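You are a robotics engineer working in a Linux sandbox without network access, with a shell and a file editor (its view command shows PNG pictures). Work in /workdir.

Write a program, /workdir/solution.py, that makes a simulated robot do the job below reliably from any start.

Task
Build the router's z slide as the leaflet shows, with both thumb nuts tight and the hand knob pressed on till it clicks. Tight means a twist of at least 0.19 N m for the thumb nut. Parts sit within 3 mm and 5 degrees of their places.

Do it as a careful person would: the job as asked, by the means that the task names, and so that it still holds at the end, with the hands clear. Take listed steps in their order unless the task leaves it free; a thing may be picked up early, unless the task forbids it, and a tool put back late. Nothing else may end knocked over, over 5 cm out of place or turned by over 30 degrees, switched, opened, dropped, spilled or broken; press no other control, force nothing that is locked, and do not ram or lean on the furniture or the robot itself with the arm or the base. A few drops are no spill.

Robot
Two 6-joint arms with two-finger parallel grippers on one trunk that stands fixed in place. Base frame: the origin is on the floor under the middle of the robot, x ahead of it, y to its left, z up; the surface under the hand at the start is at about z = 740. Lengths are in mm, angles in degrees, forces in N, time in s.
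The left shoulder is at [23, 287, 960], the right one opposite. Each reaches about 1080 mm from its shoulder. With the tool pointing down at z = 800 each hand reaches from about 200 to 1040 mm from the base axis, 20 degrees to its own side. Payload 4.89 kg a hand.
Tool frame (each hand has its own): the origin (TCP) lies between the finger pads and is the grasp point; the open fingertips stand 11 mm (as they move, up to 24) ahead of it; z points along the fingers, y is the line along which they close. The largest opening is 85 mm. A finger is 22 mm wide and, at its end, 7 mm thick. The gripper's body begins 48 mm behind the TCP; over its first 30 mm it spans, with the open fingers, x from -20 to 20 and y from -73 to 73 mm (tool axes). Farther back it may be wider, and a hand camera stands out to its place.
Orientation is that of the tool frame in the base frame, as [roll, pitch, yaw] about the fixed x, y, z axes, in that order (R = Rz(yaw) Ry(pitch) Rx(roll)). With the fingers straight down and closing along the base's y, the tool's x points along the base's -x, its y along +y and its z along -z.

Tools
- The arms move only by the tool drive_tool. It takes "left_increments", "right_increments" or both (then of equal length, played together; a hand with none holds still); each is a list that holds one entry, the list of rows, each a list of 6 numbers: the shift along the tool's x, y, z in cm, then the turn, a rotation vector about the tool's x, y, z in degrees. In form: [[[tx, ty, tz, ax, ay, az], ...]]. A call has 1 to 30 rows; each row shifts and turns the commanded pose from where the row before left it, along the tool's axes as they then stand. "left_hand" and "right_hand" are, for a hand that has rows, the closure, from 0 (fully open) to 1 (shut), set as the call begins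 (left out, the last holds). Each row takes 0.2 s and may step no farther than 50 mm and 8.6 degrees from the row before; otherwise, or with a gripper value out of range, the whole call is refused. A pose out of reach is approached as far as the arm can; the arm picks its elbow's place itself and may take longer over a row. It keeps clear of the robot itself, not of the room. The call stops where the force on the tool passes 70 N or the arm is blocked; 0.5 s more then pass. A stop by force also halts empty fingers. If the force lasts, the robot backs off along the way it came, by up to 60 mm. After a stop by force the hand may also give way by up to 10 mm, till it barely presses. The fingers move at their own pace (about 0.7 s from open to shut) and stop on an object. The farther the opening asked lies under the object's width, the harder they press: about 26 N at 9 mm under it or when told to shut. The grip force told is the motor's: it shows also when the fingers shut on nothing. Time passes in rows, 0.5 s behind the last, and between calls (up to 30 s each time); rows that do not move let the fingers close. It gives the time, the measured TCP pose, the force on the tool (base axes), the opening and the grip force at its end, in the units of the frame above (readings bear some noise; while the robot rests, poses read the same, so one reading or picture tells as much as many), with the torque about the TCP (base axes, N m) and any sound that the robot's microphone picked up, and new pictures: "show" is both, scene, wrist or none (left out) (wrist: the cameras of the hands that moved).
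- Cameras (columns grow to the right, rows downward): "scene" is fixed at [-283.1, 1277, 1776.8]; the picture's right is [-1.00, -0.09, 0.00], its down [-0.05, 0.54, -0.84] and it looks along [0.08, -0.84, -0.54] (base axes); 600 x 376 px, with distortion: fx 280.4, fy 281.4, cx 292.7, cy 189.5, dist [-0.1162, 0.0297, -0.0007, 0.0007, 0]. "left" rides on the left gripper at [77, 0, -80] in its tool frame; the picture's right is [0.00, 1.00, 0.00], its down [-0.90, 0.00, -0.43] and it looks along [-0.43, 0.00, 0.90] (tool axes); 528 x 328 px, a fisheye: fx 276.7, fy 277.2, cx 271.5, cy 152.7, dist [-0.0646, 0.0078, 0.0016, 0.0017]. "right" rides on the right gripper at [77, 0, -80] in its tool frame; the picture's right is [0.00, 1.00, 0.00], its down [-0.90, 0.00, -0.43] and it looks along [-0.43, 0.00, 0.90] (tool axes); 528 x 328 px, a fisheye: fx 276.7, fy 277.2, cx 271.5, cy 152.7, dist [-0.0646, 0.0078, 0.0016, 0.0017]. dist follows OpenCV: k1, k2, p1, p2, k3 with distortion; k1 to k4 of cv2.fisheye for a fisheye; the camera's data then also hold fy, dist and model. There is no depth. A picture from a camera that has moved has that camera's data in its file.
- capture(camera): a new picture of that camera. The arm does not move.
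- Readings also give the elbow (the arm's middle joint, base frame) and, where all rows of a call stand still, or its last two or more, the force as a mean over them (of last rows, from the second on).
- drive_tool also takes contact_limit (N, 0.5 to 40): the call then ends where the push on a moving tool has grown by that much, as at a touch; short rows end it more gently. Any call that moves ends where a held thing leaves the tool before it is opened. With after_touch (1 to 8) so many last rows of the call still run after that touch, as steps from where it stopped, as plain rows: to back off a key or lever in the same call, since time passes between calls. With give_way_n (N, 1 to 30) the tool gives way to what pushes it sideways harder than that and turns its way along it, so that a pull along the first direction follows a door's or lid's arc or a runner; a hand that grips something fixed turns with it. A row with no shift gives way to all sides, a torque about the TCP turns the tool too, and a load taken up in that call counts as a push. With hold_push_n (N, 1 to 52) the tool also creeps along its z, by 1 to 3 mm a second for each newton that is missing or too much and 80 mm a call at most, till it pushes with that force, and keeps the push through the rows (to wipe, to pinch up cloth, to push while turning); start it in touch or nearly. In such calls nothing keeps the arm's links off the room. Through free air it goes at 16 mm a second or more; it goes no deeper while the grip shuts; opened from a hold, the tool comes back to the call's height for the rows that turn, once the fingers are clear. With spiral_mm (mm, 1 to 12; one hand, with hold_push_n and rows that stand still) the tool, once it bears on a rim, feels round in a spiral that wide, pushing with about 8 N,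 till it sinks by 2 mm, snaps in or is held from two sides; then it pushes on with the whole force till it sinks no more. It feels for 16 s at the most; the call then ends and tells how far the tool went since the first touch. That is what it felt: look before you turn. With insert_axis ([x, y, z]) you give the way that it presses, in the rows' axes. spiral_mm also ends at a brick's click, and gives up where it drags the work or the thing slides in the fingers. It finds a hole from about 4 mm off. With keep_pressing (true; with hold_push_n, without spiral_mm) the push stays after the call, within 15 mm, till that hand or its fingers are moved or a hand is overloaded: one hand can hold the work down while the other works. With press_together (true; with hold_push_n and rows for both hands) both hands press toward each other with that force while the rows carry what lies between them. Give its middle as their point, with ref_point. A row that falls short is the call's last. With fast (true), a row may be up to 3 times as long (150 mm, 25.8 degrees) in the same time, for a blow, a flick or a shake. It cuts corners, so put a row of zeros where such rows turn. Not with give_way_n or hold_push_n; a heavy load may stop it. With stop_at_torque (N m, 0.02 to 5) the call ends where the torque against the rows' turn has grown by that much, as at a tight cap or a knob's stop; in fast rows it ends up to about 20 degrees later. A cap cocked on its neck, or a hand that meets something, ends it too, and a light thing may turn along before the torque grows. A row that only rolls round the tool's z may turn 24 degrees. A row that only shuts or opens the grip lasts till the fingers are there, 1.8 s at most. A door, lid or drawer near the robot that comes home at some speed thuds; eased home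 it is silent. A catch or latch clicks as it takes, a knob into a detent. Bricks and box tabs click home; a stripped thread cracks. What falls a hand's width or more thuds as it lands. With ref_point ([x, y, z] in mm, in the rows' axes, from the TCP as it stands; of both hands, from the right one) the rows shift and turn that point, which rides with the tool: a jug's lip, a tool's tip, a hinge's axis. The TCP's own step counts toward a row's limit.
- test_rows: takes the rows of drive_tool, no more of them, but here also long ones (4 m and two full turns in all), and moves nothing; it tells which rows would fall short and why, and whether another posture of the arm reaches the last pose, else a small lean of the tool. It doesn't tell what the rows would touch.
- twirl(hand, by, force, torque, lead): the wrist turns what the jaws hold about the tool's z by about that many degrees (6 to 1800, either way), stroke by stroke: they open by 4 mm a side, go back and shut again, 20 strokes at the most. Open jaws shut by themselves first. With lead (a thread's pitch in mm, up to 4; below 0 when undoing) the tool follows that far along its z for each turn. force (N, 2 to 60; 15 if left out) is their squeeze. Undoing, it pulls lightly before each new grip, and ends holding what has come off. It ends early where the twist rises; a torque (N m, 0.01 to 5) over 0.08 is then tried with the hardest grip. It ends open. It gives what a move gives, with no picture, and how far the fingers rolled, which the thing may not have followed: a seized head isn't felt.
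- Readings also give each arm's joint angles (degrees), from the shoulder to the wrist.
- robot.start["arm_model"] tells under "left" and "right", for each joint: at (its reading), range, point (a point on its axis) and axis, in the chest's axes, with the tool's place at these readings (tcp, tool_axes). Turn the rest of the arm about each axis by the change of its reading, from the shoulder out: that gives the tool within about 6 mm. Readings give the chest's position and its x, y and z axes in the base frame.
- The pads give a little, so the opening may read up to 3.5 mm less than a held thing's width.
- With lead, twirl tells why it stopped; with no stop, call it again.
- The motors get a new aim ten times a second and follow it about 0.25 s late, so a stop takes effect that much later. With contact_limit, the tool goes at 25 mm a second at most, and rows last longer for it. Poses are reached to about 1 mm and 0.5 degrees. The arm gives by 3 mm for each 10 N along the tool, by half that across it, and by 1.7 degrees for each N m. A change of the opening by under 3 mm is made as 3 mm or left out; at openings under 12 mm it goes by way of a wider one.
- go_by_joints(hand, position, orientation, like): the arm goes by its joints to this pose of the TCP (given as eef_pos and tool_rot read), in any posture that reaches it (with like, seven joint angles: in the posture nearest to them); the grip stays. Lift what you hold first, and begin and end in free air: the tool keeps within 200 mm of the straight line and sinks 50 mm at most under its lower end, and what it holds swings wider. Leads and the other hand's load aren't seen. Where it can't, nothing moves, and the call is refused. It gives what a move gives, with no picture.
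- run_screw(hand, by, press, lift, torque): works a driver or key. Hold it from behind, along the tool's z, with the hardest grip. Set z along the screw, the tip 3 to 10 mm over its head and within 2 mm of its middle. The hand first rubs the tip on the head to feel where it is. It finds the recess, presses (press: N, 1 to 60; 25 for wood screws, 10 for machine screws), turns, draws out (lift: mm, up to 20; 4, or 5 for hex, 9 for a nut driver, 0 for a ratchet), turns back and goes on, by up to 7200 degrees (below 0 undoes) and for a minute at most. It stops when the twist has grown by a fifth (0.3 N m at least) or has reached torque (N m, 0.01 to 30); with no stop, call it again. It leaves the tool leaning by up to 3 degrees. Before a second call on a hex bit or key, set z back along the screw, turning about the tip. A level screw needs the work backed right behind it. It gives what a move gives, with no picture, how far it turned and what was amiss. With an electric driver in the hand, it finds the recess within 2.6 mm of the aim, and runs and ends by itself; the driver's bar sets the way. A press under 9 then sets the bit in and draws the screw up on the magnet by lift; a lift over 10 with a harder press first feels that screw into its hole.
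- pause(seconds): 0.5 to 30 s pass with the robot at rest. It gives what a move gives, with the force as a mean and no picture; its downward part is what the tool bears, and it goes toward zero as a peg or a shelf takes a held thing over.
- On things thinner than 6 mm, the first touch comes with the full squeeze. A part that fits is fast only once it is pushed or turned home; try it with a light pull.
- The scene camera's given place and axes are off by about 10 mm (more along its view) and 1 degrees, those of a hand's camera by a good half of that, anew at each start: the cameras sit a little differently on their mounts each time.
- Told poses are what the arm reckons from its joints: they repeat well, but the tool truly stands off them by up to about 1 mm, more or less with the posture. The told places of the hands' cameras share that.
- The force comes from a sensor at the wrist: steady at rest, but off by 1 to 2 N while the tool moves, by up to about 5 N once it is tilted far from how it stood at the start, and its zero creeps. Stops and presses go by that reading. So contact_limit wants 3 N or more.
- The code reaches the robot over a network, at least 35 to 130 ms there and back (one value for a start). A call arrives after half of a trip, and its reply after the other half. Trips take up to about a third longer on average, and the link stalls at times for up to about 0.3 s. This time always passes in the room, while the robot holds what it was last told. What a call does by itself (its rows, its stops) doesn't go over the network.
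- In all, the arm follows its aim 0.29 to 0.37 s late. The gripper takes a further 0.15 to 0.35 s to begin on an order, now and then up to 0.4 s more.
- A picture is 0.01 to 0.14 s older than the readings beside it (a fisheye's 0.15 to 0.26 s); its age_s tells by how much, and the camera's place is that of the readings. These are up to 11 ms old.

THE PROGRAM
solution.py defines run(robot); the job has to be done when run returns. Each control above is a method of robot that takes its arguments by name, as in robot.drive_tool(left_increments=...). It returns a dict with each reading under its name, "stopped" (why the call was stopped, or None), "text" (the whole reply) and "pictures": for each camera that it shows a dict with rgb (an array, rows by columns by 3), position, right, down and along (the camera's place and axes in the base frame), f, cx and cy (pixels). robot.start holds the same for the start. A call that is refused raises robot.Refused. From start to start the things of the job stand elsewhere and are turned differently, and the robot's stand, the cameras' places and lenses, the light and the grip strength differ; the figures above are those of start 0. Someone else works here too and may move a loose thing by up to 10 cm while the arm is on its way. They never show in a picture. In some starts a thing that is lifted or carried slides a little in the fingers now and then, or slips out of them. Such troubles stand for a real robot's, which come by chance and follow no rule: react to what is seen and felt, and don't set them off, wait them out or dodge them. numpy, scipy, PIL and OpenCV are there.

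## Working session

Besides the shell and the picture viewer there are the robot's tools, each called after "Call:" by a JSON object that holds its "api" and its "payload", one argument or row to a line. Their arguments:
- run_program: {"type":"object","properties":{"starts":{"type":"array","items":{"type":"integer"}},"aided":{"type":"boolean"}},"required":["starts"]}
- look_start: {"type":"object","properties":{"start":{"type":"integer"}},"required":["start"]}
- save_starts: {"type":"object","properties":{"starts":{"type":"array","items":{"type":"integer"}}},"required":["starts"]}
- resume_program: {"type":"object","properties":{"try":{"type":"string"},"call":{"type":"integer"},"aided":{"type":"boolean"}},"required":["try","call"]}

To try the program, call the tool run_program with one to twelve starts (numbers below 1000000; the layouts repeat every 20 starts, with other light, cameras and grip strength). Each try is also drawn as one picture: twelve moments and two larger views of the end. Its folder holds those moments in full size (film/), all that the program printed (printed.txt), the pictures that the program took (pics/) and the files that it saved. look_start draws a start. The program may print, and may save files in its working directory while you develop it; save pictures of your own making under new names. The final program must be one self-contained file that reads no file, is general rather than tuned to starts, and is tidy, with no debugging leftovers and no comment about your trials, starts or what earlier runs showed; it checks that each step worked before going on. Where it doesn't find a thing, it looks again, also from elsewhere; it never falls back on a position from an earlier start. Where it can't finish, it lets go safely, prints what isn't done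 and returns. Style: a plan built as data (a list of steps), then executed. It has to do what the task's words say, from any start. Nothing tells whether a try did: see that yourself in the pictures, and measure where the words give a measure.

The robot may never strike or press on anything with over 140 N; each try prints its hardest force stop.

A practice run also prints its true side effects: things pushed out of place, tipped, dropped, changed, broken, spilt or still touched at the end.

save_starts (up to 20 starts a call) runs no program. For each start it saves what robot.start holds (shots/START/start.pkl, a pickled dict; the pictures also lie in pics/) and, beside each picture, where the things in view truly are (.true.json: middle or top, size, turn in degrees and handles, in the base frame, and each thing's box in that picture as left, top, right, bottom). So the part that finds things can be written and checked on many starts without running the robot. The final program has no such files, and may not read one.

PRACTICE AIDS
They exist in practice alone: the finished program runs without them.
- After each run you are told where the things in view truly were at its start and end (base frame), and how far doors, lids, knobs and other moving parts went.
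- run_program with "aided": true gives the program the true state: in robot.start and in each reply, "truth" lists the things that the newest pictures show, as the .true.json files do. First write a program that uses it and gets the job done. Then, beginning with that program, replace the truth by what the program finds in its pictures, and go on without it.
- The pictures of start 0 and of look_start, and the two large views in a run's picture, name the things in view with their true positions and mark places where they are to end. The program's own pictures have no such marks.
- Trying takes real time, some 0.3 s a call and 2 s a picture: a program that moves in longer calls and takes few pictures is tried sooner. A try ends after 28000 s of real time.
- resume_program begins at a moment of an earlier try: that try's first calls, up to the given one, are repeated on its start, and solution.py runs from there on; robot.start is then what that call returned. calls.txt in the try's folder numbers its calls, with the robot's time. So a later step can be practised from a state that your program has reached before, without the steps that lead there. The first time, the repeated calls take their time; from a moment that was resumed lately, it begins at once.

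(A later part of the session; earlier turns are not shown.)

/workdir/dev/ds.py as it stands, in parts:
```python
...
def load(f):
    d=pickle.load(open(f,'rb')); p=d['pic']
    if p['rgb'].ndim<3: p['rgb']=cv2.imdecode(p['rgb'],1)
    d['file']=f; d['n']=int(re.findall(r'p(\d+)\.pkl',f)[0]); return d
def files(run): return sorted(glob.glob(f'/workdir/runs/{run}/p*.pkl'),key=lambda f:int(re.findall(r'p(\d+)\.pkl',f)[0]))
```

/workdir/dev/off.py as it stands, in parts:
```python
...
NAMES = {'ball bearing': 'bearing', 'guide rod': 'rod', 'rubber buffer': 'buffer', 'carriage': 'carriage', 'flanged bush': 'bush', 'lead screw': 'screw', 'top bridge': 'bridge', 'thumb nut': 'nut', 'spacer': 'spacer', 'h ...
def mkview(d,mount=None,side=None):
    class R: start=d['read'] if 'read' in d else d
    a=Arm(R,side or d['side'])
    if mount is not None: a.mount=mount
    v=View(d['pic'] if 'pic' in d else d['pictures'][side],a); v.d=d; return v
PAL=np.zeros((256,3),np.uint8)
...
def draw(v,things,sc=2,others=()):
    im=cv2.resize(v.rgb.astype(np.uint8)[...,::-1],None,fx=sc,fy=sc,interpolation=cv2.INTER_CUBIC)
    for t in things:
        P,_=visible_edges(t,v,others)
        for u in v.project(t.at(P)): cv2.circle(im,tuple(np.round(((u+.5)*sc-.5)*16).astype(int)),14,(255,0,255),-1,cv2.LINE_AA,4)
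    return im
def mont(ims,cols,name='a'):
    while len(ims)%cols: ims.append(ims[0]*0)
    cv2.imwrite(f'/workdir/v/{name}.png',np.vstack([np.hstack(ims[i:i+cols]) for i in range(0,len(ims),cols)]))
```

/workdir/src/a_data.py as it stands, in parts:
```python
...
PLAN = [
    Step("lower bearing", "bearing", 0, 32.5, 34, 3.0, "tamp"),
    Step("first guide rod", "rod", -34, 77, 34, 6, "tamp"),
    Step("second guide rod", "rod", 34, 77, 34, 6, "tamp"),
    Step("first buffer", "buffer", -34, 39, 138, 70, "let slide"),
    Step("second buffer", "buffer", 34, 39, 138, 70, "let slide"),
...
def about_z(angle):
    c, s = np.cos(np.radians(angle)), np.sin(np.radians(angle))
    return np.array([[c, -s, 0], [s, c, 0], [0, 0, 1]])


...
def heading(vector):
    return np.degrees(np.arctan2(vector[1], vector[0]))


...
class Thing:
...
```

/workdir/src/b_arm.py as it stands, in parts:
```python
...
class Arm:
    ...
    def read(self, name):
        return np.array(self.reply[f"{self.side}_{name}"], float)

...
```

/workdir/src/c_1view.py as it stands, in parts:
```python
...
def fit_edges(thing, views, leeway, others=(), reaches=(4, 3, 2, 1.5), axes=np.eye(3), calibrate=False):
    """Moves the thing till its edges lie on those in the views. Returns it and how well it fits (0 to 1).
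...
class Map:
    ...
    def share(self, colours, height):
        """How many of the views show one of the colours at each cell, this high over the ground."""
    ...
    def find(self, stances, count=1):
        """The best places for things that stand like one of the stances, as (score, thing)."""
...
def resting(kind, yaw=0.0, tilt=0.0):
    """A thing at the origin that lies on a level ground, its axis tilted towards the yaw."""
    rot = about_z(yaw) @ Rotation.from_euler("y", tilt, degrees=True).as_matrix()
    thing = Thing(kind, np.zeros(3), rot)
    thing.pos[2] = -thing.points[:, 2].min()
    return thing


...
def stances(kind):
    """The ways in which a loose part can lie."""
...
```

```bash
cd /workdir && cat dev/stub.py dev/logger.py dev/off.py dev/ds.py dev/pk.py sm.sh dev/t_fix.py
```

```text
class View:
    def __init__(s, pic, arm): s.truth = arm.robot._truth
NAMES = {'ball bearing': 'bearing', 'guide rod': 'rod', 'rubber buffer': 'buffer', 'carriage': 'carriage', 'flanged bush': 'bush', 'lead screw': 'screw', 'top bridge': 'bridge', 'thumb nut': 'nut', 'spacer': 'spacer', 'hand knob': 'knob'}
def look_pose(target, distance, yaw, slant):
    """camera looks at target from this distance; slant from the vertical"""
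    pitch = slant - 25.5
    axes = tool_axes(yaw, pitch)
    along = axes @ [-0.43, 0, 0.903]
    return np.r_[target - distance * along - axes @ CAMERA_AT, yaw, pitch]
class Eyes:
    def __init__(s, job, start):
        s.job = job; s.start = start
    def thing(s, t):
        k = NAMES[t['name']]; c = np.array(t['centre'], float); R = about_z(t['yaw'])
        if t['tilt'] > 35: return None
        if t['tilt'] > 5:
            b = s.job.fixtures['board']; p = min([b.at([x, y, 0]) for x in (-35, 35) for y in (55, 0, -55)], key=lambda p: np.linalg.norm(p - c))
            R = about_z(heading(c - p)) @ Rotation.from_euler('y', t['tilt'], degrees=True).as_matrix()
        return Thing(k, c, R)
    def get_bearings(s):
        job = s.job
        T = {t['name']: t for t in s.start['truth']}
        rack = np.array([*T['lead screw']['centre'][:2], TABLE]); base = rack - [50, 215, 0]
        job.fixtures = dict(base=Thing('base', base, np.eye(3)), rack=Thing('rack', rack, np.eye(3)), board=Thing('board', base + [10, -215, 0], np.eye(3)),
                            leaflet=Thing('leaflet', base + [155, 20, 0], np.eye(3)))
        job.parts = [Thing('rod', rack + [0, y, 75], np.eye(3)) for y in (-55, 0, 55)]
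        for arm in job.arms: arm.base = job.fixtures['base']
        s.survey(True)
    def views(s, arm, cal):
        job = s.job; b = job.fixtures['base'].pos; out = []
        for dx, dy, dist, yaw, slant in [(-130, 220, 310, 0, 5), (70, 230, 330, 0, 22), (-110, 0, 300, 0, 10)]:
            for sl in range(slant, 56, 5):
                p = look_pose(b + [dx, dy * arm.sign, 0], dist, yaw, sl)
                if arm.reaches(p): job.travel(arm, p, 85); out.append(arm.look()); break
        if cal:
            room = Room(job.things()); cloud = hand_cloud(85)
            for yaw in (60, 0, -60):
                for dist, sl in product((215, 245, 280, 330), range(22, 56, 6)):
                    p = look_pose(b + [0, 0, 50], dist, yaw * arm.sign, sl)
                    if arm.reaches(p) and room.wide.floor(p, cloud) + 10 < p[2]: job.travel(arm, p, 85); out.append(arm.look()); break
        return out
    def survey(s, cal=False):
        job = s.job; seen = {}
        for arm in job.arms:
            for v in s.views(arm, cal):
                for t in v.truth: seen[t['name'], tuple(t['centre'])] = t
        job.parts = [p for p in job.parts if p.fitted]; fitted = list(job.parts)
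        for t in seen.values():
            if t['name'] == 'slide leaflet':
                R = about_z(t['yaw'] + 90); job.fixtures['leaflet'] = Thing('leaflet', np.array([*t['centre'][:2], TABLE]) - R @ [96, 0, 0], R)
            if t['name'] not in NAMES: continue
            p = s.thing(t)
            if p is None: print('LYING', t); continue
            if not any(q.kind == p.kind and np.linalg.norm(q.pos - p.pos) < 8 for q in job.parts): job.parts.append(p)
    def find(s, kind):
        job = s.job; b = job.fixtures['base'].pos
        L = [p for p in job.parts if p.kind == kind and not p.fitted]
        if not L: raise SystemError('not found')
        part = min(L, key=lambda p: np.linalg.norm(p.pos - b))
        room = Room(job.things()); cloud = hand_cloud(85)
        arms = sorted(job.arms, key=lambda a: abs(part.pos[1] - 250 * a.sign))
        for dist, sl, arm in product((190, 230, 280), range(5, 56, 10), arms):
            p = look_pose(part.pos, dist, 0, sl)
            if arm.reaches(p) and room.wide.floor(p, cloud) + 10 < p[2]: break
        job.travel(arm, p, 85); s.confirm(arm, part, 12)
        return part
    def confirm(s, arm, part, tol=4):
        for t in arm.look().truth:
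            if NAMES.get(t['name']) == part.kind and np.linalg.norm(t['centre'] - part.pos) < tol:
                p = s.thing(t)
                if p: part.pos, part.rot = p.pos, p.rot; return
        raise Mishap('MOVED ' + part.kind)
    def check_held(s, arm):
        part = arm.held.carried_by(arm.pos, arm.rot)
        L = [t for t in arm.look().truth if NAMES.get(t['name']) == part.kind]
        if not L: print('  HELD unseen'); return
        t = min(L, key=lambda t: np.linalg.norm(t['centre'] - part.pos)); d = (t['centre'] - part.pos) @ arm.rot
        print('  HELD', part.kind, d.round(1), t['tilt'], 'SLID' if abs(d).max() > 2 or t['tilt'] > 2 else '')
        if abs(d).max() > 2: arm.held.pos = arm.held.pos + d * [1, 0, 1]


class _Log:
    def __init__(s, robot):
        s._r = robot; s.start = robot.start; s.Refused = robot.Refused; s._f = open('log.txt', 'w'); s._n = 0; s._truth = None
    def __getattr__(s, name):
        def call(**kw):
            import pickle
            r = getattr(s._r, name)(**kw); s._n += 1; s._truth = r.get('truth')
            side = 'left' if 'left_increments' in kw or kw.get('hand') == 'left' or kw.get('camera') == 'left' else 'right'
            a = {k: v for k, v in kw.items() if not k.endswith('increments') and k not in ('hand', 'camera') and v is not None}
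            if side + '_increments' in kw:
                rows = np.array(kw[side + '_increments'][0]); a['d'] = (rows[:, :3].sum(0) * 10).round(1).tolist(); a['n'] = len(rows)
            x = [x for x in r['text'].split('\n') if not x.startswith(('left_', 'right_', 'chest', 'clock')) and 'joints allow' not in x]
            x = ' '.join(x).replace("the force on the tool changed by as much as was asked; the commanded pose now lies on the row's line, as far along as the tool got", 'TOUCH')
            g = lambda k: r.get(side + '_' + k)
            aa = ' '.join(f"{k.replace(side + '_', '')}={round(v, 2) if isinstance(v, float) else v}" for k, v in a.items())
            for c, p in r.get('pictures', {}).items():
                job = globals().get('_job'); arm = job and job.arms[c == 'right']
                st = job and dict(held=arm.held and (arm.held.kind, arm.held.pos, arm.held.rot), mount=arm.mount, base=arm.base and (arm.base.pos, arm.base.rot), things=[(t.kind, t.pos, t.rot, t.fitted) for t in job.things()])
                p = dict(p, rgb=cv2.imencode('.png', p['rgb'])[1])
                import sys
                pickle.dump(dict(pic=p, side=c, truth=r.get('truth'), state=st, by=[sys._getframe(k).f_code.co_name for k in (2, 3)], read={k: v for k, v in (arm.reply if arm else r).items() if k not in ('pictures', 'text', 'truth', 'arm_model')}), open(f'p{s._n}.pkl', 'wb'))
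            tr = ''
            if r.get('truth') and g('eef_pos'):
                t = min(r['truth'], key=lambda t: np.linalg.norm(np.array(t['centre']) - g('eef_pos') + [0, 0, 24]))
                if np.linalg.norm(np.array(t['centre']) - g('eef_pos')) < 90: tr = f" [{t['name'].split()[-1]} {[int(v) for v in t['centre']]} {t['yaw']:.0f}/{t['tilt']}]"
            if name == 'capture': s._f.write(f"{s._n} {side[0]} PIC {x}\n")
            else: s._f.write(f"{s._n} {side[0]} {name[:5]} {aa} -> t={r.get('clock')} p={g('eef_pos')} r={g('tool_rot')} f={g('wrist_force')} w={g('grip_width')} g={g('grasp_force')}{tr} {x}\n".replace(', ', ','))
            s._f.flush()
            return r
        return call


def run(robot):
    import builtins, traceback
    log = _Log(robot); old = builtins.print
    def both(*a, **k):
        old(*a, file=log._f); log._f.flush()
    globals()['print'] = both
    np.set_printoptions(suppress=True, precision=1, linewidth=200)
    try:
        globals()['_job'] = Job(log); _job.run()
    except Exception:
        both(traceback.format_exc()); old(traceback.format_exc()[-150:])
    finally:
        log._f.close()
import sys,time; sys.path.insert(0,'/workdir/dev')
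from ds import *
src=''.join(open(f'/workdir/src/{n}.py').read() for n in ('a_data','b_arm','c_1view'))
exec(compile(src,'src','exec'))
np.set_printoptions(suppress=True, precision=2, linewidth=200)
NAMES = {'ball bearing': 'bearing', 'guide rod': 'rod', 'rubber buffer': 'buffer', 'carriage': 'carriage', 'flanged bush': 'bush', 'lead screw': 'screw', 'top bridge': 'bridge', 'thumb nut': 'nut', 'spacer': 'spacer', 'hand knob': 'knob'}
def mkview(d,mount=None,side=None):
    class R: start=d['read'] if 'read' in d else d
    a=Arm(R,side or d['side'])
    if mount is not None: a.mount=mount
    v=View(d['pic'] if 'pic' in d else d['pictures'][side],a); v.d=d; return v
PAL=np.zeros((256,3),np.uint8)
for b,c in ((1,(150,110,80)),(2,(120,180,220)),(4,(0,140,255)),(8,(0,0,255)),(16,(0,200,0)),(32,(255,0,0)),(64,(30,30,30)),(128,(230,230,230))): PAL[b]=c
def draw(v,things,sc=2,others=()):
    im=cv2.resize(v.rgb.astype(np.uint8)[...,::-1],None,fx=sc,fy=sc,interpolation=cv2.INTER_CUBIC)
    for t in things:
        P,_=visible_edges(t,v,others)
        for u in v.project(t.at(P)): cv2.circle(im,tuple(np.round(((u+.5)*sc-.5)*16).astype(int)),14,(255,0,255),-1,cv2.LINE_AA,4)
    return im
def mont(ims,cols,name='a'):
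    while len(ims)%cols: ims.append(ims[0]*0)
    cv2.imwrite(f'/workdir/v/{name}.png',np.vstack([np.hstack(ims[i:i+cols]) for i in range(0,len(ims),cols)]))
import pickle,glob,cv2,numpy as np,re
def load(f):
    d=pickle.load(open(f,'rb')); p=d['pic']
    if p['rgb'].ndim<3: p['rgb']=cv2.imdecode(p['rgb'],1)
    d['file']=f; d['n']=int(re.findall(r'p(\d+)\.pkl',f)[0]); return d
def files(run): return sorted(glob.glob(f'/workdir/runs/{run}/p*.pkl'),key=lambda f:int(re.findall(r'p(\d+)\.pkl',f)[0]))
import pickle,cv2,glob,sys,numpy as np
# pk.py rundir out scale cols names...
d,out,sc,cols=sys.argv[1],sys.argv[2],float(sys.argv[3]),int(sys.argv[4])
ims=[]
for n in sys.argv[5:]:
    crop=None
    if ':' in n: n,crop=n.split(':'); crop=[int(v) for v in crop.split(',')]
    im=pickle.load(open(f'{d}/{n}.pkl','rb'))['pic']['rgb']
    if im.ndim<3: im=cv2.imdecode(im,1)
    im=im[::-1,::-1,::-1]
    if crop: im=im[crop[1]:crop[3],crop[0]:crop[2]]
    im=cv2.resize(im,None,fx=sc,fy=sc,interpolation=cv2.INTER_CUBIC)
    cv2.putText(im,n,(5,20),0,.7,(0,255,255),2); ims.append(im)
while len(ims)%cols: ims.append(ims[0]*0)
cv2.imwrite(f'v/{out}.png',np.vstack([np.hstack(ims[i:i+cols]) for i in range(0,len(ims),cols)]))
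#!/bin/bash
# summary of the logs of a run number
for d in /workdir/runs/$1*; do echo "== $(basename $d) $(tail -1 $d/log.txt | grep -o 't=[0-9]*')"; grep -v "^[0-9]" $d/log.txt | grep -v "^STEP\|^  take\|HELD.* $\|TAMP [a-z]* -\?[01]\.\|^  ok" | cut -c1-${2:-150} | sed 's/; the commanded pose.*//' | awk '{k=$1 $2; if (k==p && $1=="caught") {n++} else {if(n) print "   +" n; n=0; print}; p=k}' | head -${3:-22}; done
exec(open('/workdir/dev/off.py').read())
import json
for s in range(20):
    d=pickle.load(open(f'/workdir/shots/{s}/start.pkl','rb')); t0=time.time()
    V=[mkview(d,side=c) for c in ('left','right')]
    T=[t for c in ('left','right','scene') for t in json.load(open(f'/workdir/shots/{s}/pics/000_{c}.true.json'))['things'] if t['name']=='lead screw'][0]
    b=np.array(T['centre'][:2])-[50,215]
    m=Map(V,[],(700,50),(400,500),4); o=[]
    for k in FIXTURES:
        (sc,t),(s2,_)=m.find([resting(k,y) for y in range(-90,90,6)],1)*2
        o.append(f"{k} {sc:.2f} {t.pos[:2]-b} {heading(t.rot[:,0]):.0f}")
    print(s,' | '.join(o),round(time.time()-t0,1))
```

View /workdir/start0/pics/000_scene.png

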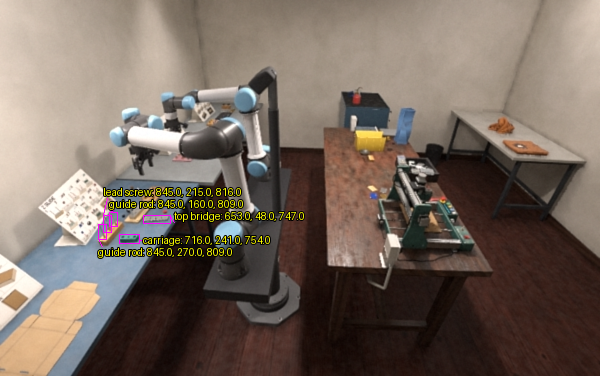

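```bash
cd /workdir && ls runs && ls runs/014_start5 | tr '\n' ' ' && python3 - <<'E'
exec(open('dev/off.py').read())
F=files('014_start5')
ims=[]
for f in F[:12]:
    d=load(f); im=d['pic']['rgb'][::-1,::-1,::-1].copy(); cv2.putText(im,f"{d['n']} {d['side']}",(5,20),0,.6,(0,255,255),2); ims.append(im)
mont(ims,3)
E
```

```text
002_start1
003_start1
004_start1
005_start1
006_start1
007_start1
008_start1
009_start1
010_start1
011_start1
012_start0
012_start2
013_start2
014_start0
014_start3
014_start4
014_start5
014_start6
014_start7
014_start8
014_start9
calls.txt film film.png log.txt p107.pkl p11.pkl p119.pkl p121.pkl p128.pkl p13.pkl p135.pkl p137.pkl p145.pkl p153.pkl p155.pkl p16.pkl p163.pkl p173.pkl p175.pkl p18.pkl p186.pkl p188.pkl p190.pkl p193.pkl p195.pkl p197.pkl p20.pkl p22.pkl p24.pkl p26.pkl p29.pkl p3.pkl p31.pkl p38.pkl p5.pkl p50.pkl p53.pkl p60.pkl p7.pkl p71.pkl p74.pkl p82.pkl p84.pkl p86.pkl p89.pkl p9.pkl p91.pkl p93.pkl p96.pkl p99.pkl pics printed.txt solution.py 
```

View /workdir/v/a.png

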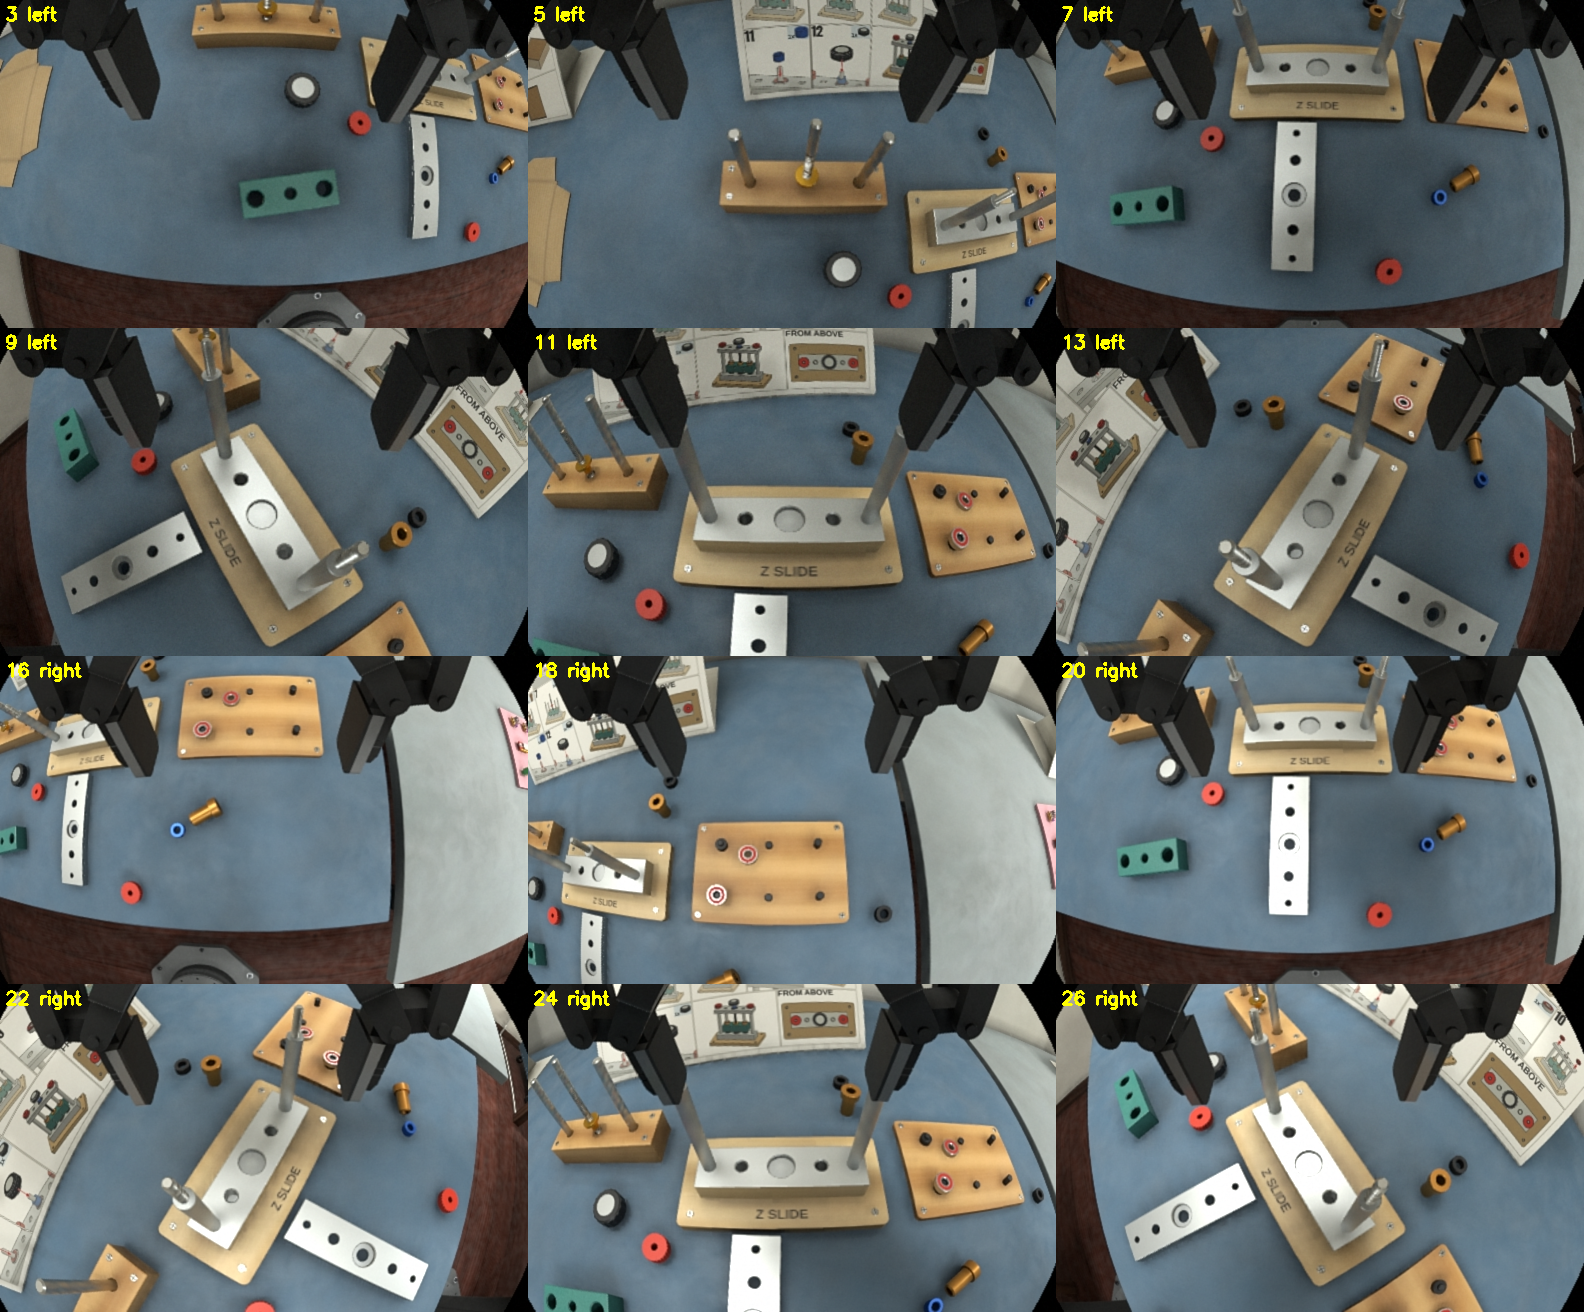

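```bash
cd /workdir && cat > dev/t_cal.py <<'E'
exec(open('/workdir/dev/off.py').read())
RUNS=['013_start2']+[f'014_start{s}' for s in (0,3,4,5,6,7,8,9)]
out={}
for run in RUNS:
    D=[load(f) for f in files(run)[:14]]; D=[d for d in D if d['by'][0]=='views']
    true=D[0]['state']['base'][0]
    for side in ('left','right'):
        t0=time.time()
        V=[mkview(d) for d in D if d['side']==side]
        for v in V: v.arm=V[0].arm
        m=Map(V[2:],[],true[:2]+[7,-9],(50,50),2)
        (sc,b),=m.find([resting('base',y) for y in range(-10,11,2)])
        t1=time.time()
        b2,q=fit_edges(b,V,[15,15,.01,.01,.01,4],reaches=(12,12,8,8,5,5,3,2,1.5),calibrate=True)
        pos,rot=V[0].told
        mount=np.r_[(V[0].eye-pos)@rot,Rotation.from_matrix(rot.T@V[0].axes).as_rotvec(degrees=True)]
        per=[fit_edges(b2,[v],[2,2,.01,.01,.01,1],reaches=(2,1.5)) for v in V]
        print(run,side,len(V),f'{sc:.2f}',(b.pos-true)[:2],f'{q:.2f}',(b2.pos-true)[:2],f'{heading(b2.rot[:,0]):.2f}',mount,'per',np.array([np.linalg.norm(p.pos-b2.pos) for p,_ in per]),f'{t1-t0:.1f} {time.time()-t1:.1f}')
        out[run,side]=mount,b2.pos,b2.rot
pickle.dump(out,open('/workdir/dev/mounts.pkl','wb'))
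E
python3 dev/t_cal.py
```

```text
Traceback (most recent call last):
  File "/workdir/dev/t_cal.py", line 6, in <module>
    true=D[0]['state']['base'][0]
         ~^^^
IndexError: list index out of range
```

```bash
cd /workdir && python3 - <<'E'
exec(open('dev/off.py').read())
for run in ('013_start2','014_start0'):
    print([ (d['n'],d.get('by')) for d in map(load,files(run)[:16])])
E
```

```text
[(3, ['survey', 'get_bearings']), (5, ['survey', 'get_bearings']), (7, ['survey', 'get_bearings']), (9, ['survey', 'get_bearings']), (11, ['survey', 'get_bearings']), (13, ['survey', 'get_bearings']), (16, ['survey', 'get_bearings']), (18, ['survey', 'get_bearings']), (20, ['survey', 'get_bearings']), (22, ['survey', 'get_bearings']), (24, ['survey', 'get_bearings']), (26, ['survey', 'get_bearings']), (28, ['find', 'take']), (30, ['take', 'do']), (37, ['fit', 'do']), (49, ['find', 'take'])]
[(3, ['survey', 'get_bearings']), (5, ['survey', 'get_bearings']), (7, ['survey', 'get_bearings']), (9, ['survey', 'get_bearings']), (11, ['survey', 'get_bearings']), (13, ['survey', 'get_bearings']), (16, ['survey', 'get_bearings']), (18, ['survey', 'get_bearings']), (20, ['survey', 'get_bearings']), (22, ['survey', 'get_bearings']), (24, ['survey', 'get_bearings']), (26, ['survey', 'get_bearings']), (28, ['find', 'take']), (30, ['take', 'do']), (38, ['survey', 'recover']), (40, ['survey', 'recover'])]
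```

```bash
cd /workdir && sed -i "s/d\['by'\]\[0\]=='views'/d['by'][1]=='get_bearings'/" dev/t_cal.py && python3 dev/t_cal.py
```

```text
013_start2 left 6 0.33 [  5. -55.] 0.27 [  2.66 -55.14] 1.39 [  2.27 -13.18   6.52  -3.56  -1.28  -0.3 ] per [0.11 0.31 0.07 0.09 0.7  0.16] 0.1 0.7
013_start2 right 6 0.35 [  5. -55.] 0.29 [  0.4  -56.38] -0.01 [ 3.05 -4.67 -4.12 -0.   -0.55  0.3 ] per [0.82 0.7  0.17 0.28 0.28 0.06] 0.1 0.7
014_start0 left 6 0.36 [  5. -55.] 0.31 [ -0.09 -52.91] -0.00 [-0.41  0.95 -0.66 -0.05  0.05  0.11] per [0.61 0.18 0.2  0.19 0.11 0.44] 0.1 0.7
014_start0 right 6 0.37 [  5. -55.] 0.34 [  1.27 -57.15] 0.01 [ 1.55  0.28 11.05  0.37 -0.54  0.35] per [0.63 0.26 0.06 0.48 0.1  0.06] 0.1 0.7
014_start3 left 6 0.35 [  5. -55.] 0.31 [ -0.48 -57.9 ] 0.05 [-2.41 -0.42  5.56 -0.17 -0.23  0.45] per [0.2  0.46 0.05 0.27 0.2  0.18] 0.1 0.7
014_start3 right 6 0.34 [  5. -55.] 0.29 [  0.21 -55.42] 0.16 [ 0.28 -6.19  1.08 -0.51  0.36  0.05] per [0.16 0.4  0.52 0.74 0.23 0.06] 0.1 0.7
014_start4 left 6 0.35 [  5. -55.] 0.22 [  3.91 -59.39] 1.00 [-5.04 -8.07 -0.33 -2.19  0.09 -0.68] per [0.27 0.15 0.31 0.02 0.25 0.16] 0.1 0.7
014_start4 right 6 0.31 [ 5. 35.] 0.24 [ 6.62 36.96] 0.03 [-0.47  1.65 -3.33 -0.27  0.71  0.12] per [0.21 0.37 0.4  0.33 0.26 0.16] 0.1 0.7
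014_start5 left 6 0.35 [  5. -55.] 0.22 [  4.03 -60.38] 0.83 [ -4.57 -10.35   5.48  -2.33   0.03  -0.13] per [0.32 0.28 0.75 0.12 0.08 0.04] 0.1 0.8
014_start5 right 6 0.35 [  5. -55.] 0.29 [ -0.11 -56.35] 0.12 [-2.46 -0.39 -4.66  0.46 -0.06  0.58] per [0.33 0.28 0.84 0.31 0.27 0.09] 0.1 0.8
014_start6 left 6 0.37 [  5. -55.] 0.36 [ -0.26 -54.85] 0.20 [ 0.07 -0.15  1.18  0.52 -0.36 -0.21] per [1.04 0.39 0.36 0.29 0.17 0.1 ] 0.1 0.8
014_start6 right 6 0.35 [  5. -55.] 0.29 [  0.8  -55.96] 0.20 [ 3.64 -3.73 -7.33  0.03 -1.1  -0.62] per [1.24 0.51 0.81 0.21 0.14 0.16] 0.1 0.8
014_start7 left 6 0.33 [  5. -55.] 0.27 [  6.46 -53.06] -0.13 [-0.19  0.03 -2.37 -0.52  0.57 -0.4 ] per [1.02 0.6  0.05 0.12 0.36 0.24] 0.1 0.7
014_start7 right 6 0.35 [  5. -55.] 0.23 [  2.6  -53.75] 0.40 [-0.52 -1.38  1.36 -1.18  0.05 -0.14] per [1.22 0.08 0.52 0.18 0.49 0.24] 0.1 0.6
014_start8 left 6 0.30 [  5. -55.] 0.26 [  5.47 -54.29] 1.42 [ 5.88 -2.09 -2.53 -0.17 -1.91 -1.46] per [0.22 0.52 0.62 0.25 0.21 0.13] 0.1 0.7
014_start8 right 6 0.32 [  5. -55.] 0.27 [  7.98 -56.21] 0.45 [-2.54  3.3  -3.41 -0.68  0.46  0.51] per [0.43 0.26 0.39 0.48 0.16 0.06] 0.1 0.7
014_start9 left 6 0.34 [  5. -55.] 0.30 [  3.41 -53.54] 0.96 [  0.18 -10.36   4.17  -3.08  -0.04  -0.06] per [0.57 0.85 0.17 0.04 0.44 0.08] 0.1 0.8
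014_start9 right 6 0.34 [  5. -55.] 0.23 [  2.47 -56.57] 2.48 [-5.24 -5.93 -1.37 -1.77  0.99 -0.95] per [0.56 0.29 0.24 0.04 0.51 0.17] 0.1 0.8
```

```bash
cd /workdir && sed -i "s/(50,50),2)/(100,150),2)/" dev/t_cal.py && python3 dev/t_cal.py
```

```text
013_start2 left 6 0.67 [-1. -1.] 0.82 [-1.48 -0.09] -0.01 [-1.59  0.13 -4.85 -0.38  0.37 -0.43] per [0.07 0.12 0.2  0.03 0.14 0.04] 0.1 0.7
013_start2 right 6 0.63 [ 5. -1.] 0.79 [ 0.04 -0.31] -0.10 [ 1.19 -6.2  -3.86 -0.22 -0.17  0.29] per [0.41 0.17 0.11 0.05 0.22 0.11] 0.1 0.7
014_start0 left 6 0.70 [ 1. -3.] 0.80 [-0.36 -1.63] 0.02 [-1.75 -0.07 -1.11 -0.21  0.33  0.17] per [0.26 0.05 0.28 0.09 0.43 0.07] 0.1 0.7
014_start0 right 6 0.62 [ 3. -3.] 0.73 [ 0.77 -1.  ] -0.14 [ 1.27 -3.6  11.66 -0.29 -0.5   0.32] per [0.98 0.6  0.21 0.11 0.8  0.07] 0.1 0.7
014_start3 left 6 0.65 [1. 1.] 0.78 [-0.42 -1.62] 0.03 [-2.42 -1.16  6.01 -0.35 -0.26  0.51] per [0.31 0.11 0.12 0.04 0.05 0.03] 0.1 0.7
014_start3 right 6 0.64 [ 3. -3.] 0.80 [-0.09 -0.96] -0.01 [-0.61 -5.82  0.84 -0.37  0.53  0.11] per [0.35 0.16 0.19 0.09 0.37 0.06] 0.1 0.7
014_start4 left 6 0.69 [-1. -1.] 0.77 [ 0.87 -0.32] 0.01 [ 1.97  3.61  1.21 -0.37 -0.46  0.23] per [0.54 0.13 0.06 0.1  0.14 0.12] 0.1 0.7
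014_start4 right 6 0.56 [ 5. -5.] 0.69 [-0.11  0.24] 0.06 [ 5.23 -2.38 -5.92  0.18  0.34  0.09] per [0.56 0.4  0.57 0.07 0.07 0.11] 0.1 0.7
014_start5 left 6 0.54 [ 1. -3.] 0.79 [-1.27 -1.76] -0.09 [ 3.56  2.59 17.26  0.09  0.25 -0.35] per [0.6  0.22 0.17 0.04 0.05 0.12] 0.1 0.7
014_start5 right 6 0.63 [ 3. -1.] 0.79 [-0.31 -0.56] -0.00 [-4.55 -1.36 -4.32  0.3   0.38  0.6 ] per [0.43 0.2  0.22 0.1  0.26 0.08] 0.1 0.7
014_start6 left 6 0.68 [3. 3.] 0.79 [-0.27  1.78] 0.05 [-1.    1.43  0.85  0.8  -0.11 -0.16] per [0.79 0.02 0.07 0.08 0.24 0.04] 0.1 0.7
014_start6 right 6 0.61 [ 5. -1.] 0.77 [0.29 0.  ] 0.00 [-1.14 -3.92 -8.63  0.05 -0.07 -0.27] per [0.67 0.16 0.08 0.05 0.26 0.18] 0.1 0.7
014_start7 left 6 0.59 [ 5. -3.] 0.73 [1.18 1.54] 0.11 [ 3.55 -1.61 -3.98  0.2   0.48 -0.51] per [0.74 0.26 0.25 0.05 0.3  0.05] 0.1 0.7
014_start7 right 6 0.69 [-1.  1.] 0.78 [-0.47  0.09] -0.15 [-3.21  1.66 -0.92  0.02  0.16  0.07] per [0.26 0.26 0.09 0.07 0.1  0.07] 0.1 0.8
014_start8 left 6 0.51 [-1. -3.] 0.80 [-1.74 -0.31] 0.04 [  1.42   2.2  -15.72   0.39   0.8    0.23] per [0.23 0.11 0.21 0.16 0.22 0.11] 0.1 0.8
014_start8 right 6 0.57 [ 1. -3.] 0.72 [-1.9   0.81] 0.10 [ 3.7  -0.21 -7.97  0.4   0.31  0.58] per [0.86 0.33 0.41 0.24 0.29 0.1 ] 0.1 0.8
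014_start9 left 6 0.65 [-1.  1.] 0.81 [-0.6   0.97] 0.03 [-3.19  1.84 -2.24  0.01 -0.   -0.6 ] per [0.13 0.24 0.07 0.03 0.14 0.11] 0.1 0.9
014_start9 right 6 0.62 [1. 1.] 0.80 [-0.53  0.19] -0.05 [-2.73  0.74 -9.07  0.03  0.43 -0.26] per [0.67 0.19 0.09 0.06 0.18 0.13] 0.1 0.8
```

```bash
cd /workdir && cat >> dev/off.py <<'E'
RUNS=['013_start2']+[f'014_start{s}' for s in (0,3,4,5,6,7,8,9)]
def survey_views(run):
    M=pickle.load(open('/workdir/dev/mounts.pkl','rb'))
    D=[load(f) for f in files(run)[:14]]; D=[d for d in D if d['by'][1]=='get_bearings']
    V=[mkview(d,M[run,d['side']][0]) for d in D]
    base=Thing('base',(M[run,'left'][1]+M[run,'right'][1])/2,M[run,'left'][2])
    T={(t['name'],tuple(t['centre'])):t for d in D for t in d['truth']}
    return V,base,list(T.values()),D[0]['state']['base'][0]
E
cat > dev/t_fx2.py <<'E'
exec(open('/workdir/dev/off.py').read())
ims=[]
for run in RUNS:
    V,base,T,true=survey_views(run); known=[base]; o=[]; t0=time.time()
    for k in ('board','rack','leaflet'):
        m=Map(V,known,base.pos[:2],(320,420),3)
        (sc,t),=m.find([resting(k,y) for y in (range(-90,90,4) if k!='leaflet' else range(-40,41,3))])
        q=0
        if k!='leaflet': t,q=fit_edges(t,V,[5,5,.01,.01,.01,4],known,reaches=(6,4,3,2))
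        known.append(t); o.append(f"{k} {sc:.2f} {q:.2f} {(t.pos-true)[:2]} {heading(t.rot[:,0]):.1f}")
    L=[t for t in T if t['name']=='slide leaflet'][0]; R=about_z(L['yaw']+90); 
    print(run,' | '.join(o),(np.array(L['centre'])-R@[96,0,0]-true)[:2],(L['yaw']+270)%360-180,round(time.time()-t0,1))
    if run[-1] in '05': ims+=[draw(V[i],known[:3],1.5) for i in (1,7)]
mont(ims,2)
E
python3 dev/t_fx2.py
```

```text
013_start2 board 0.81 0.46 [  14.61 -215.6 ] -0.2 | rack 0.44 0.65 [ 49.19 215.12] -0.1 | leaflet 0.89 0.00 [177.28  53.8 ] 2.0 [184.01  55.32] 1.0 1.5
014_start0 board 0.83 0.48 [  14.99 -216.67] -0.2 | rack 0.46 0.69 [ 49.72 213.9 ] -0.0 | leaflet 0.91 0.00 [187.2   97.68] 11.0 [195.46 101.33] 10.0 1.6
014_start3 board 0.83 0.47 [  14.81 -216.53] 0.0 | rack 0.46 0.77 [ 49.64 213.92] -0.0 | leaflet 0.95 0.00 [156.75 -25.29] -10.0 [164.46 -23.33] -10.0 1.7
014_start4 board 0.84 0.41 [  15.31 -215.14] -0.0 | rack 0.48 0.70 [ 50.73 215.13] -0.1 | leaflet 0.88 0.00 [193.38 -72.04] -4.0 [201.13 -74.98] -3.0 1.6
014_start5 board 0.83 0.47 [  14.49 -216.57] -0.0 | rack 0.47 0.75 [ 49.26 214.13] -0.1 | leaflet 0.92 0.00 [192.21  76.84] 8.0 [200.72  80.3 ] 7.0 1.6
014_start6 board 0.82 0.50 [  15.27 -215.26] 0.0 | rack 0.44 0.70 [ 49.98 216.89] -0.1 | leaflet 0.92 0.00 [160.01  99.89] -1.0 [167.06  98.35] -2.0 1.9
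014_start7 board 0.80 0.36 [  15.26 -215.32] -1.0 | rack 0.48 0.67 [ 50.66 216.65] -0.1 | leaflet 0.92 0.00 [160.36  -5.18] 2.0 [166.13  -8.02] 3.0 1.7
014_start8 board 0.84 0.50 [  13.41 -215.19] 0.1 | rack 0.47 0.69 [ 47.94 215.29] -0.1 | leaflet 0.89 0.00 [182.18 117.25] -7.0 [191.72 115.7 ] -7.0 1.7
014_start9 board 0.83 0.53 [  14.58 -215.08] -0.1 | rack 0.47 0.79 [ 49.33 215.99] -0.0 | leaflet 0.88 0.00 [174.43  24.58] 2.0 [182.23  21.3 ] 4.0 1.8
```

View /workdir/v/a.png

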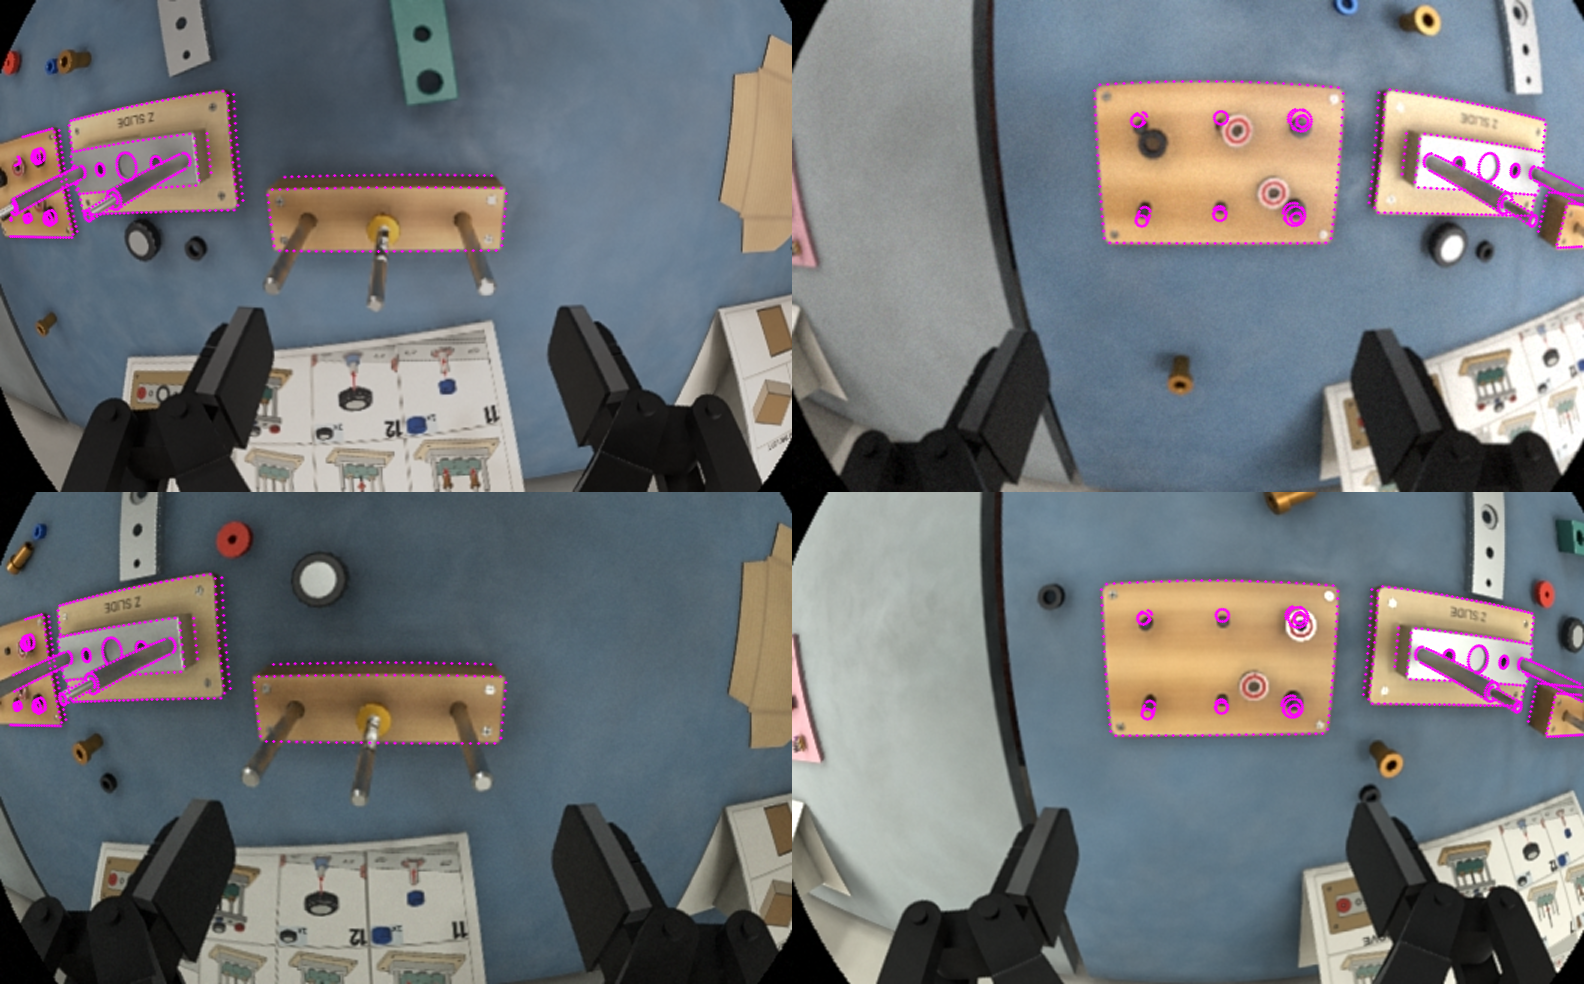

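```bash
cd /workdir && cat >> dev/off.py <<'E'
def fixtures_of(V,base):
    known=[base]
    for k in ('board','rack','leaflet'):
        m=Map(V,known,base.pos[:2],(320,420),3)
        (sc,t),=m.find([resting(k,y) for y in (range(-90,90,4) if k!='leaflet' else range(-40,41,3))])
        if k!='leaflet': t,q=fit_edges(t,V,[5,5,.01,.01,.01,4],known,reaches=(6,4,3,2))
        known.append(t)
    return known
def nearest(T,t):
    L=[x for x in T if NAMES.get(x['name'])==t.kind]
    if not L: return None,np.full(3,999.)
    x=min(L,key=lambda x:np.linalg.norm(x['centre']-t.pos)); return x,t.pos-x['centre']
E
cat > dev/t_parts.py <<'E'
exec(open('/workdir/dev/off.py').read())
from collections import Counter
N=Counter(s.part for s in PLAN)
for run in RUNS[int(sys.argv[1])::2]:
    V,base,T,true=survey_views(run); known=fixtures_of(V,base); t0=time.time()
    m=Map(V,known,base.pos[:2]+[20,20],(310,460),2); o=[]
    for k in N:
        F=m.find(stances(k),N[k]+2 if k not in('rod','screw') else 1)
        o.append(k[:4]+' '+' '.join(f"{s:.2f}"+('' if np.linalg.norm(nearest(T,t)[1])>12 else f"({np.linalg.norm(nearest(T,t)[1][:2]):.0f}{'L' if 45<t.tilt<135 else 'U' if t.tilt>135 else ''})") for s,t in F))
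    print(run[4:],' | '.join(o),round(time.time()-t0,1))
E
(python3 dev/t_parts.py 0 & python3 dev/t_parts.py 1; wait)
```

```text
start0 bear 0.91(1) 0.77(1) 0.54 0.52 | rod 0.67 | buff 0.75(3) 0.66 0.60(5) 0.58 | carr 0.46(2) 0.35 0.35 | bush 0.80(1) 0.68(3) 0.51 0.43 | scre 0.63 | brid 0.75(1) 0.62 0.59 | nut 0.74(2) 0.67 0.66(3U) 0.55 | spac 0.76(3) 0.07 0.00 | knob 0.70(3) 0.64 0.54 3.9
start4 bear 0.93(2) 0.53(4L) 0.52 0.51 | rod 0.50 | buff 0.78(2) 0.75(2) 0.61 0.56 | carr 0.59(4) 0.55(12) 0.47 | bush 0.83(1) 0.79(1) 0.50 0.39 | scre 0.45 | brid 0.69(4) 0.57 0.57 | nut 0.74(1) 0.62(2U) 0.56 0.45 | spac 0.83(1) 0.01 0.00 | knob 0.79(2) 0.59 0.53 3.9
start6 bear 0.89(1) 0.65(4) 0.53 0.49 | rod 0.50 | buff 0.80(3) 0.76(2) 0.71 0.51 | carr 0.41 0.40(10) 0.39 | bush 0.84(1) 0.78(1) 0.54 0.47 | scre 0.46 | brid 0.59(2) 0.51 0.48 | nut 0.72(3) 0.60(1U) 0.59 0.53 | spac 0.77(1L) 0.06 0.05 | knob 0.83(1) 0.53 0.50 4.0
start8 bear 0.92(2) 0.59(2) 0.51 0.50 | rod 0.50 | buff 0.79(2) 0.67(2) 0.62 0.57 | carr 0.55(3) 0.39 0.38 | bush 0.75(1) 0.66(2) 0.55 0.46 | scre 0.46 | brid 0.73(2) 0.60 0.60 | nut 0.74(2) 0.70(1) 0.61 0.58 | spac 0.80(3L) 0.02 0.00 | knob 0.88(2) 0.63 0.55 4.1
start2 bear 0.88(2) 0.84(0) 0.52 0.52 | rod 0.50 | buff 0.71(1) 0.67(2) 0.66 0.54 | carr 0.56(0) 0.47 0.44 | bush 0.71(1) 0.67(3) 0.53 0.49 | scre 0.45 | brid 0.72(3) 0.60 0.59 | nut 0.71(1) 0.64 0.61(1U) 0.53 | spac 0.81(2) 0.00 0.00 | knob 0.79(2) 0.63 0.53 4.0
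start3 bear 0.59(2) 0.57(1L) 0.49 0.47 | rod 0.50 | buff 0.70 0.66(1) 0.65(1) 0.57 | carr 0.60(6) 0.55(10) 0.50 | bush 0.85(2) 0.74(1) 0.53 0.44 | scre 0.49 | brid 0.75(1) 0.63 0.61 | nut 0.68(2U) 0.62(2U) 0.51 0.45 | spac 0.81(1) 0.00 0.00 | knob 0.76(1) 0.63 0.50 4.0
start5 bear 0.86(2) 0.54 0.52 0.52 | rod 0.50 | buff 0.72(2) 0.72(1) 0.51 0.51 | carr 0.66(4) 0.61 0.61 | bush 0.72(2) 0.72(2L) 0.50 0.50 | scre 0.45 | brid 0.76(2) 0.66 0.65 | nut 0.73(1) 0.71(1) 0.57 0.53 | spac 0.81(1L) 0.03 0.00 | knob 0.76(1) 0.52 0.51 4.0
start7 bear 0.81(1) 0.76(1) 0.56 0.52 | rod 0.50 | buff 0.76(2) 0.73(1) 0.69 0.54 | carr 0.43(10) 0.41 0.40 | bush 0.71(1) 0.70(2) 0.53 0.43 | scre 0.45 | brid 0.76(1) 0.64 0.63 | nut 0.72(1) 0.68(2U) 0.65 0.57 | spac 0.77(2) 0.08 0.00 | knob 0.73(0) 0.65 0.50 3.9
start9 bear 0.62(3) 0.57(2L) 0.55 0.52 | rod 0.50 | buff 0.77(2) 0.73(1) 0.62 0.48 | carr 0.47(8) 0.45(8) 0.38 | bush 0.70(1) 0.66(1) 0.54 0.53 | scre 0.46 | brid 0.81(2) 0.69 0.69 | nut 0.74(1) 0.65(1U) 0.61 0.47 | spac 0.78(1) 0.13 0.00 | knob 0.71(2) 0.53 0.52 4.0
```

```bash
cd /workdir && cat > dev/t_map.py <<'E'
exec(open('/workdir/dev/off.py').read())
ims=[]
for run in sys.argv[1:]:
    V,base,T,true=survey_views(run); known=fixtures_of(V,base)
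    m=Map(V,known,base.pos[:2]+[20,20],(310,460),2)
    for h in (8,):
        im=sum(m.share(c,h)[...,None]*PAL[c].astype(float) for c in (1,2,4,8,16,32,64,128))
        ims.append(cv2.resize(im[::-1,::-1].astype(np.uint8),None,fx=1.7,fy=1.7))
mont(ims,2)
E
python3 dev/t_map.py 014_start6 014_start7 014_start5 014_start3
```

```text
(no output)
```

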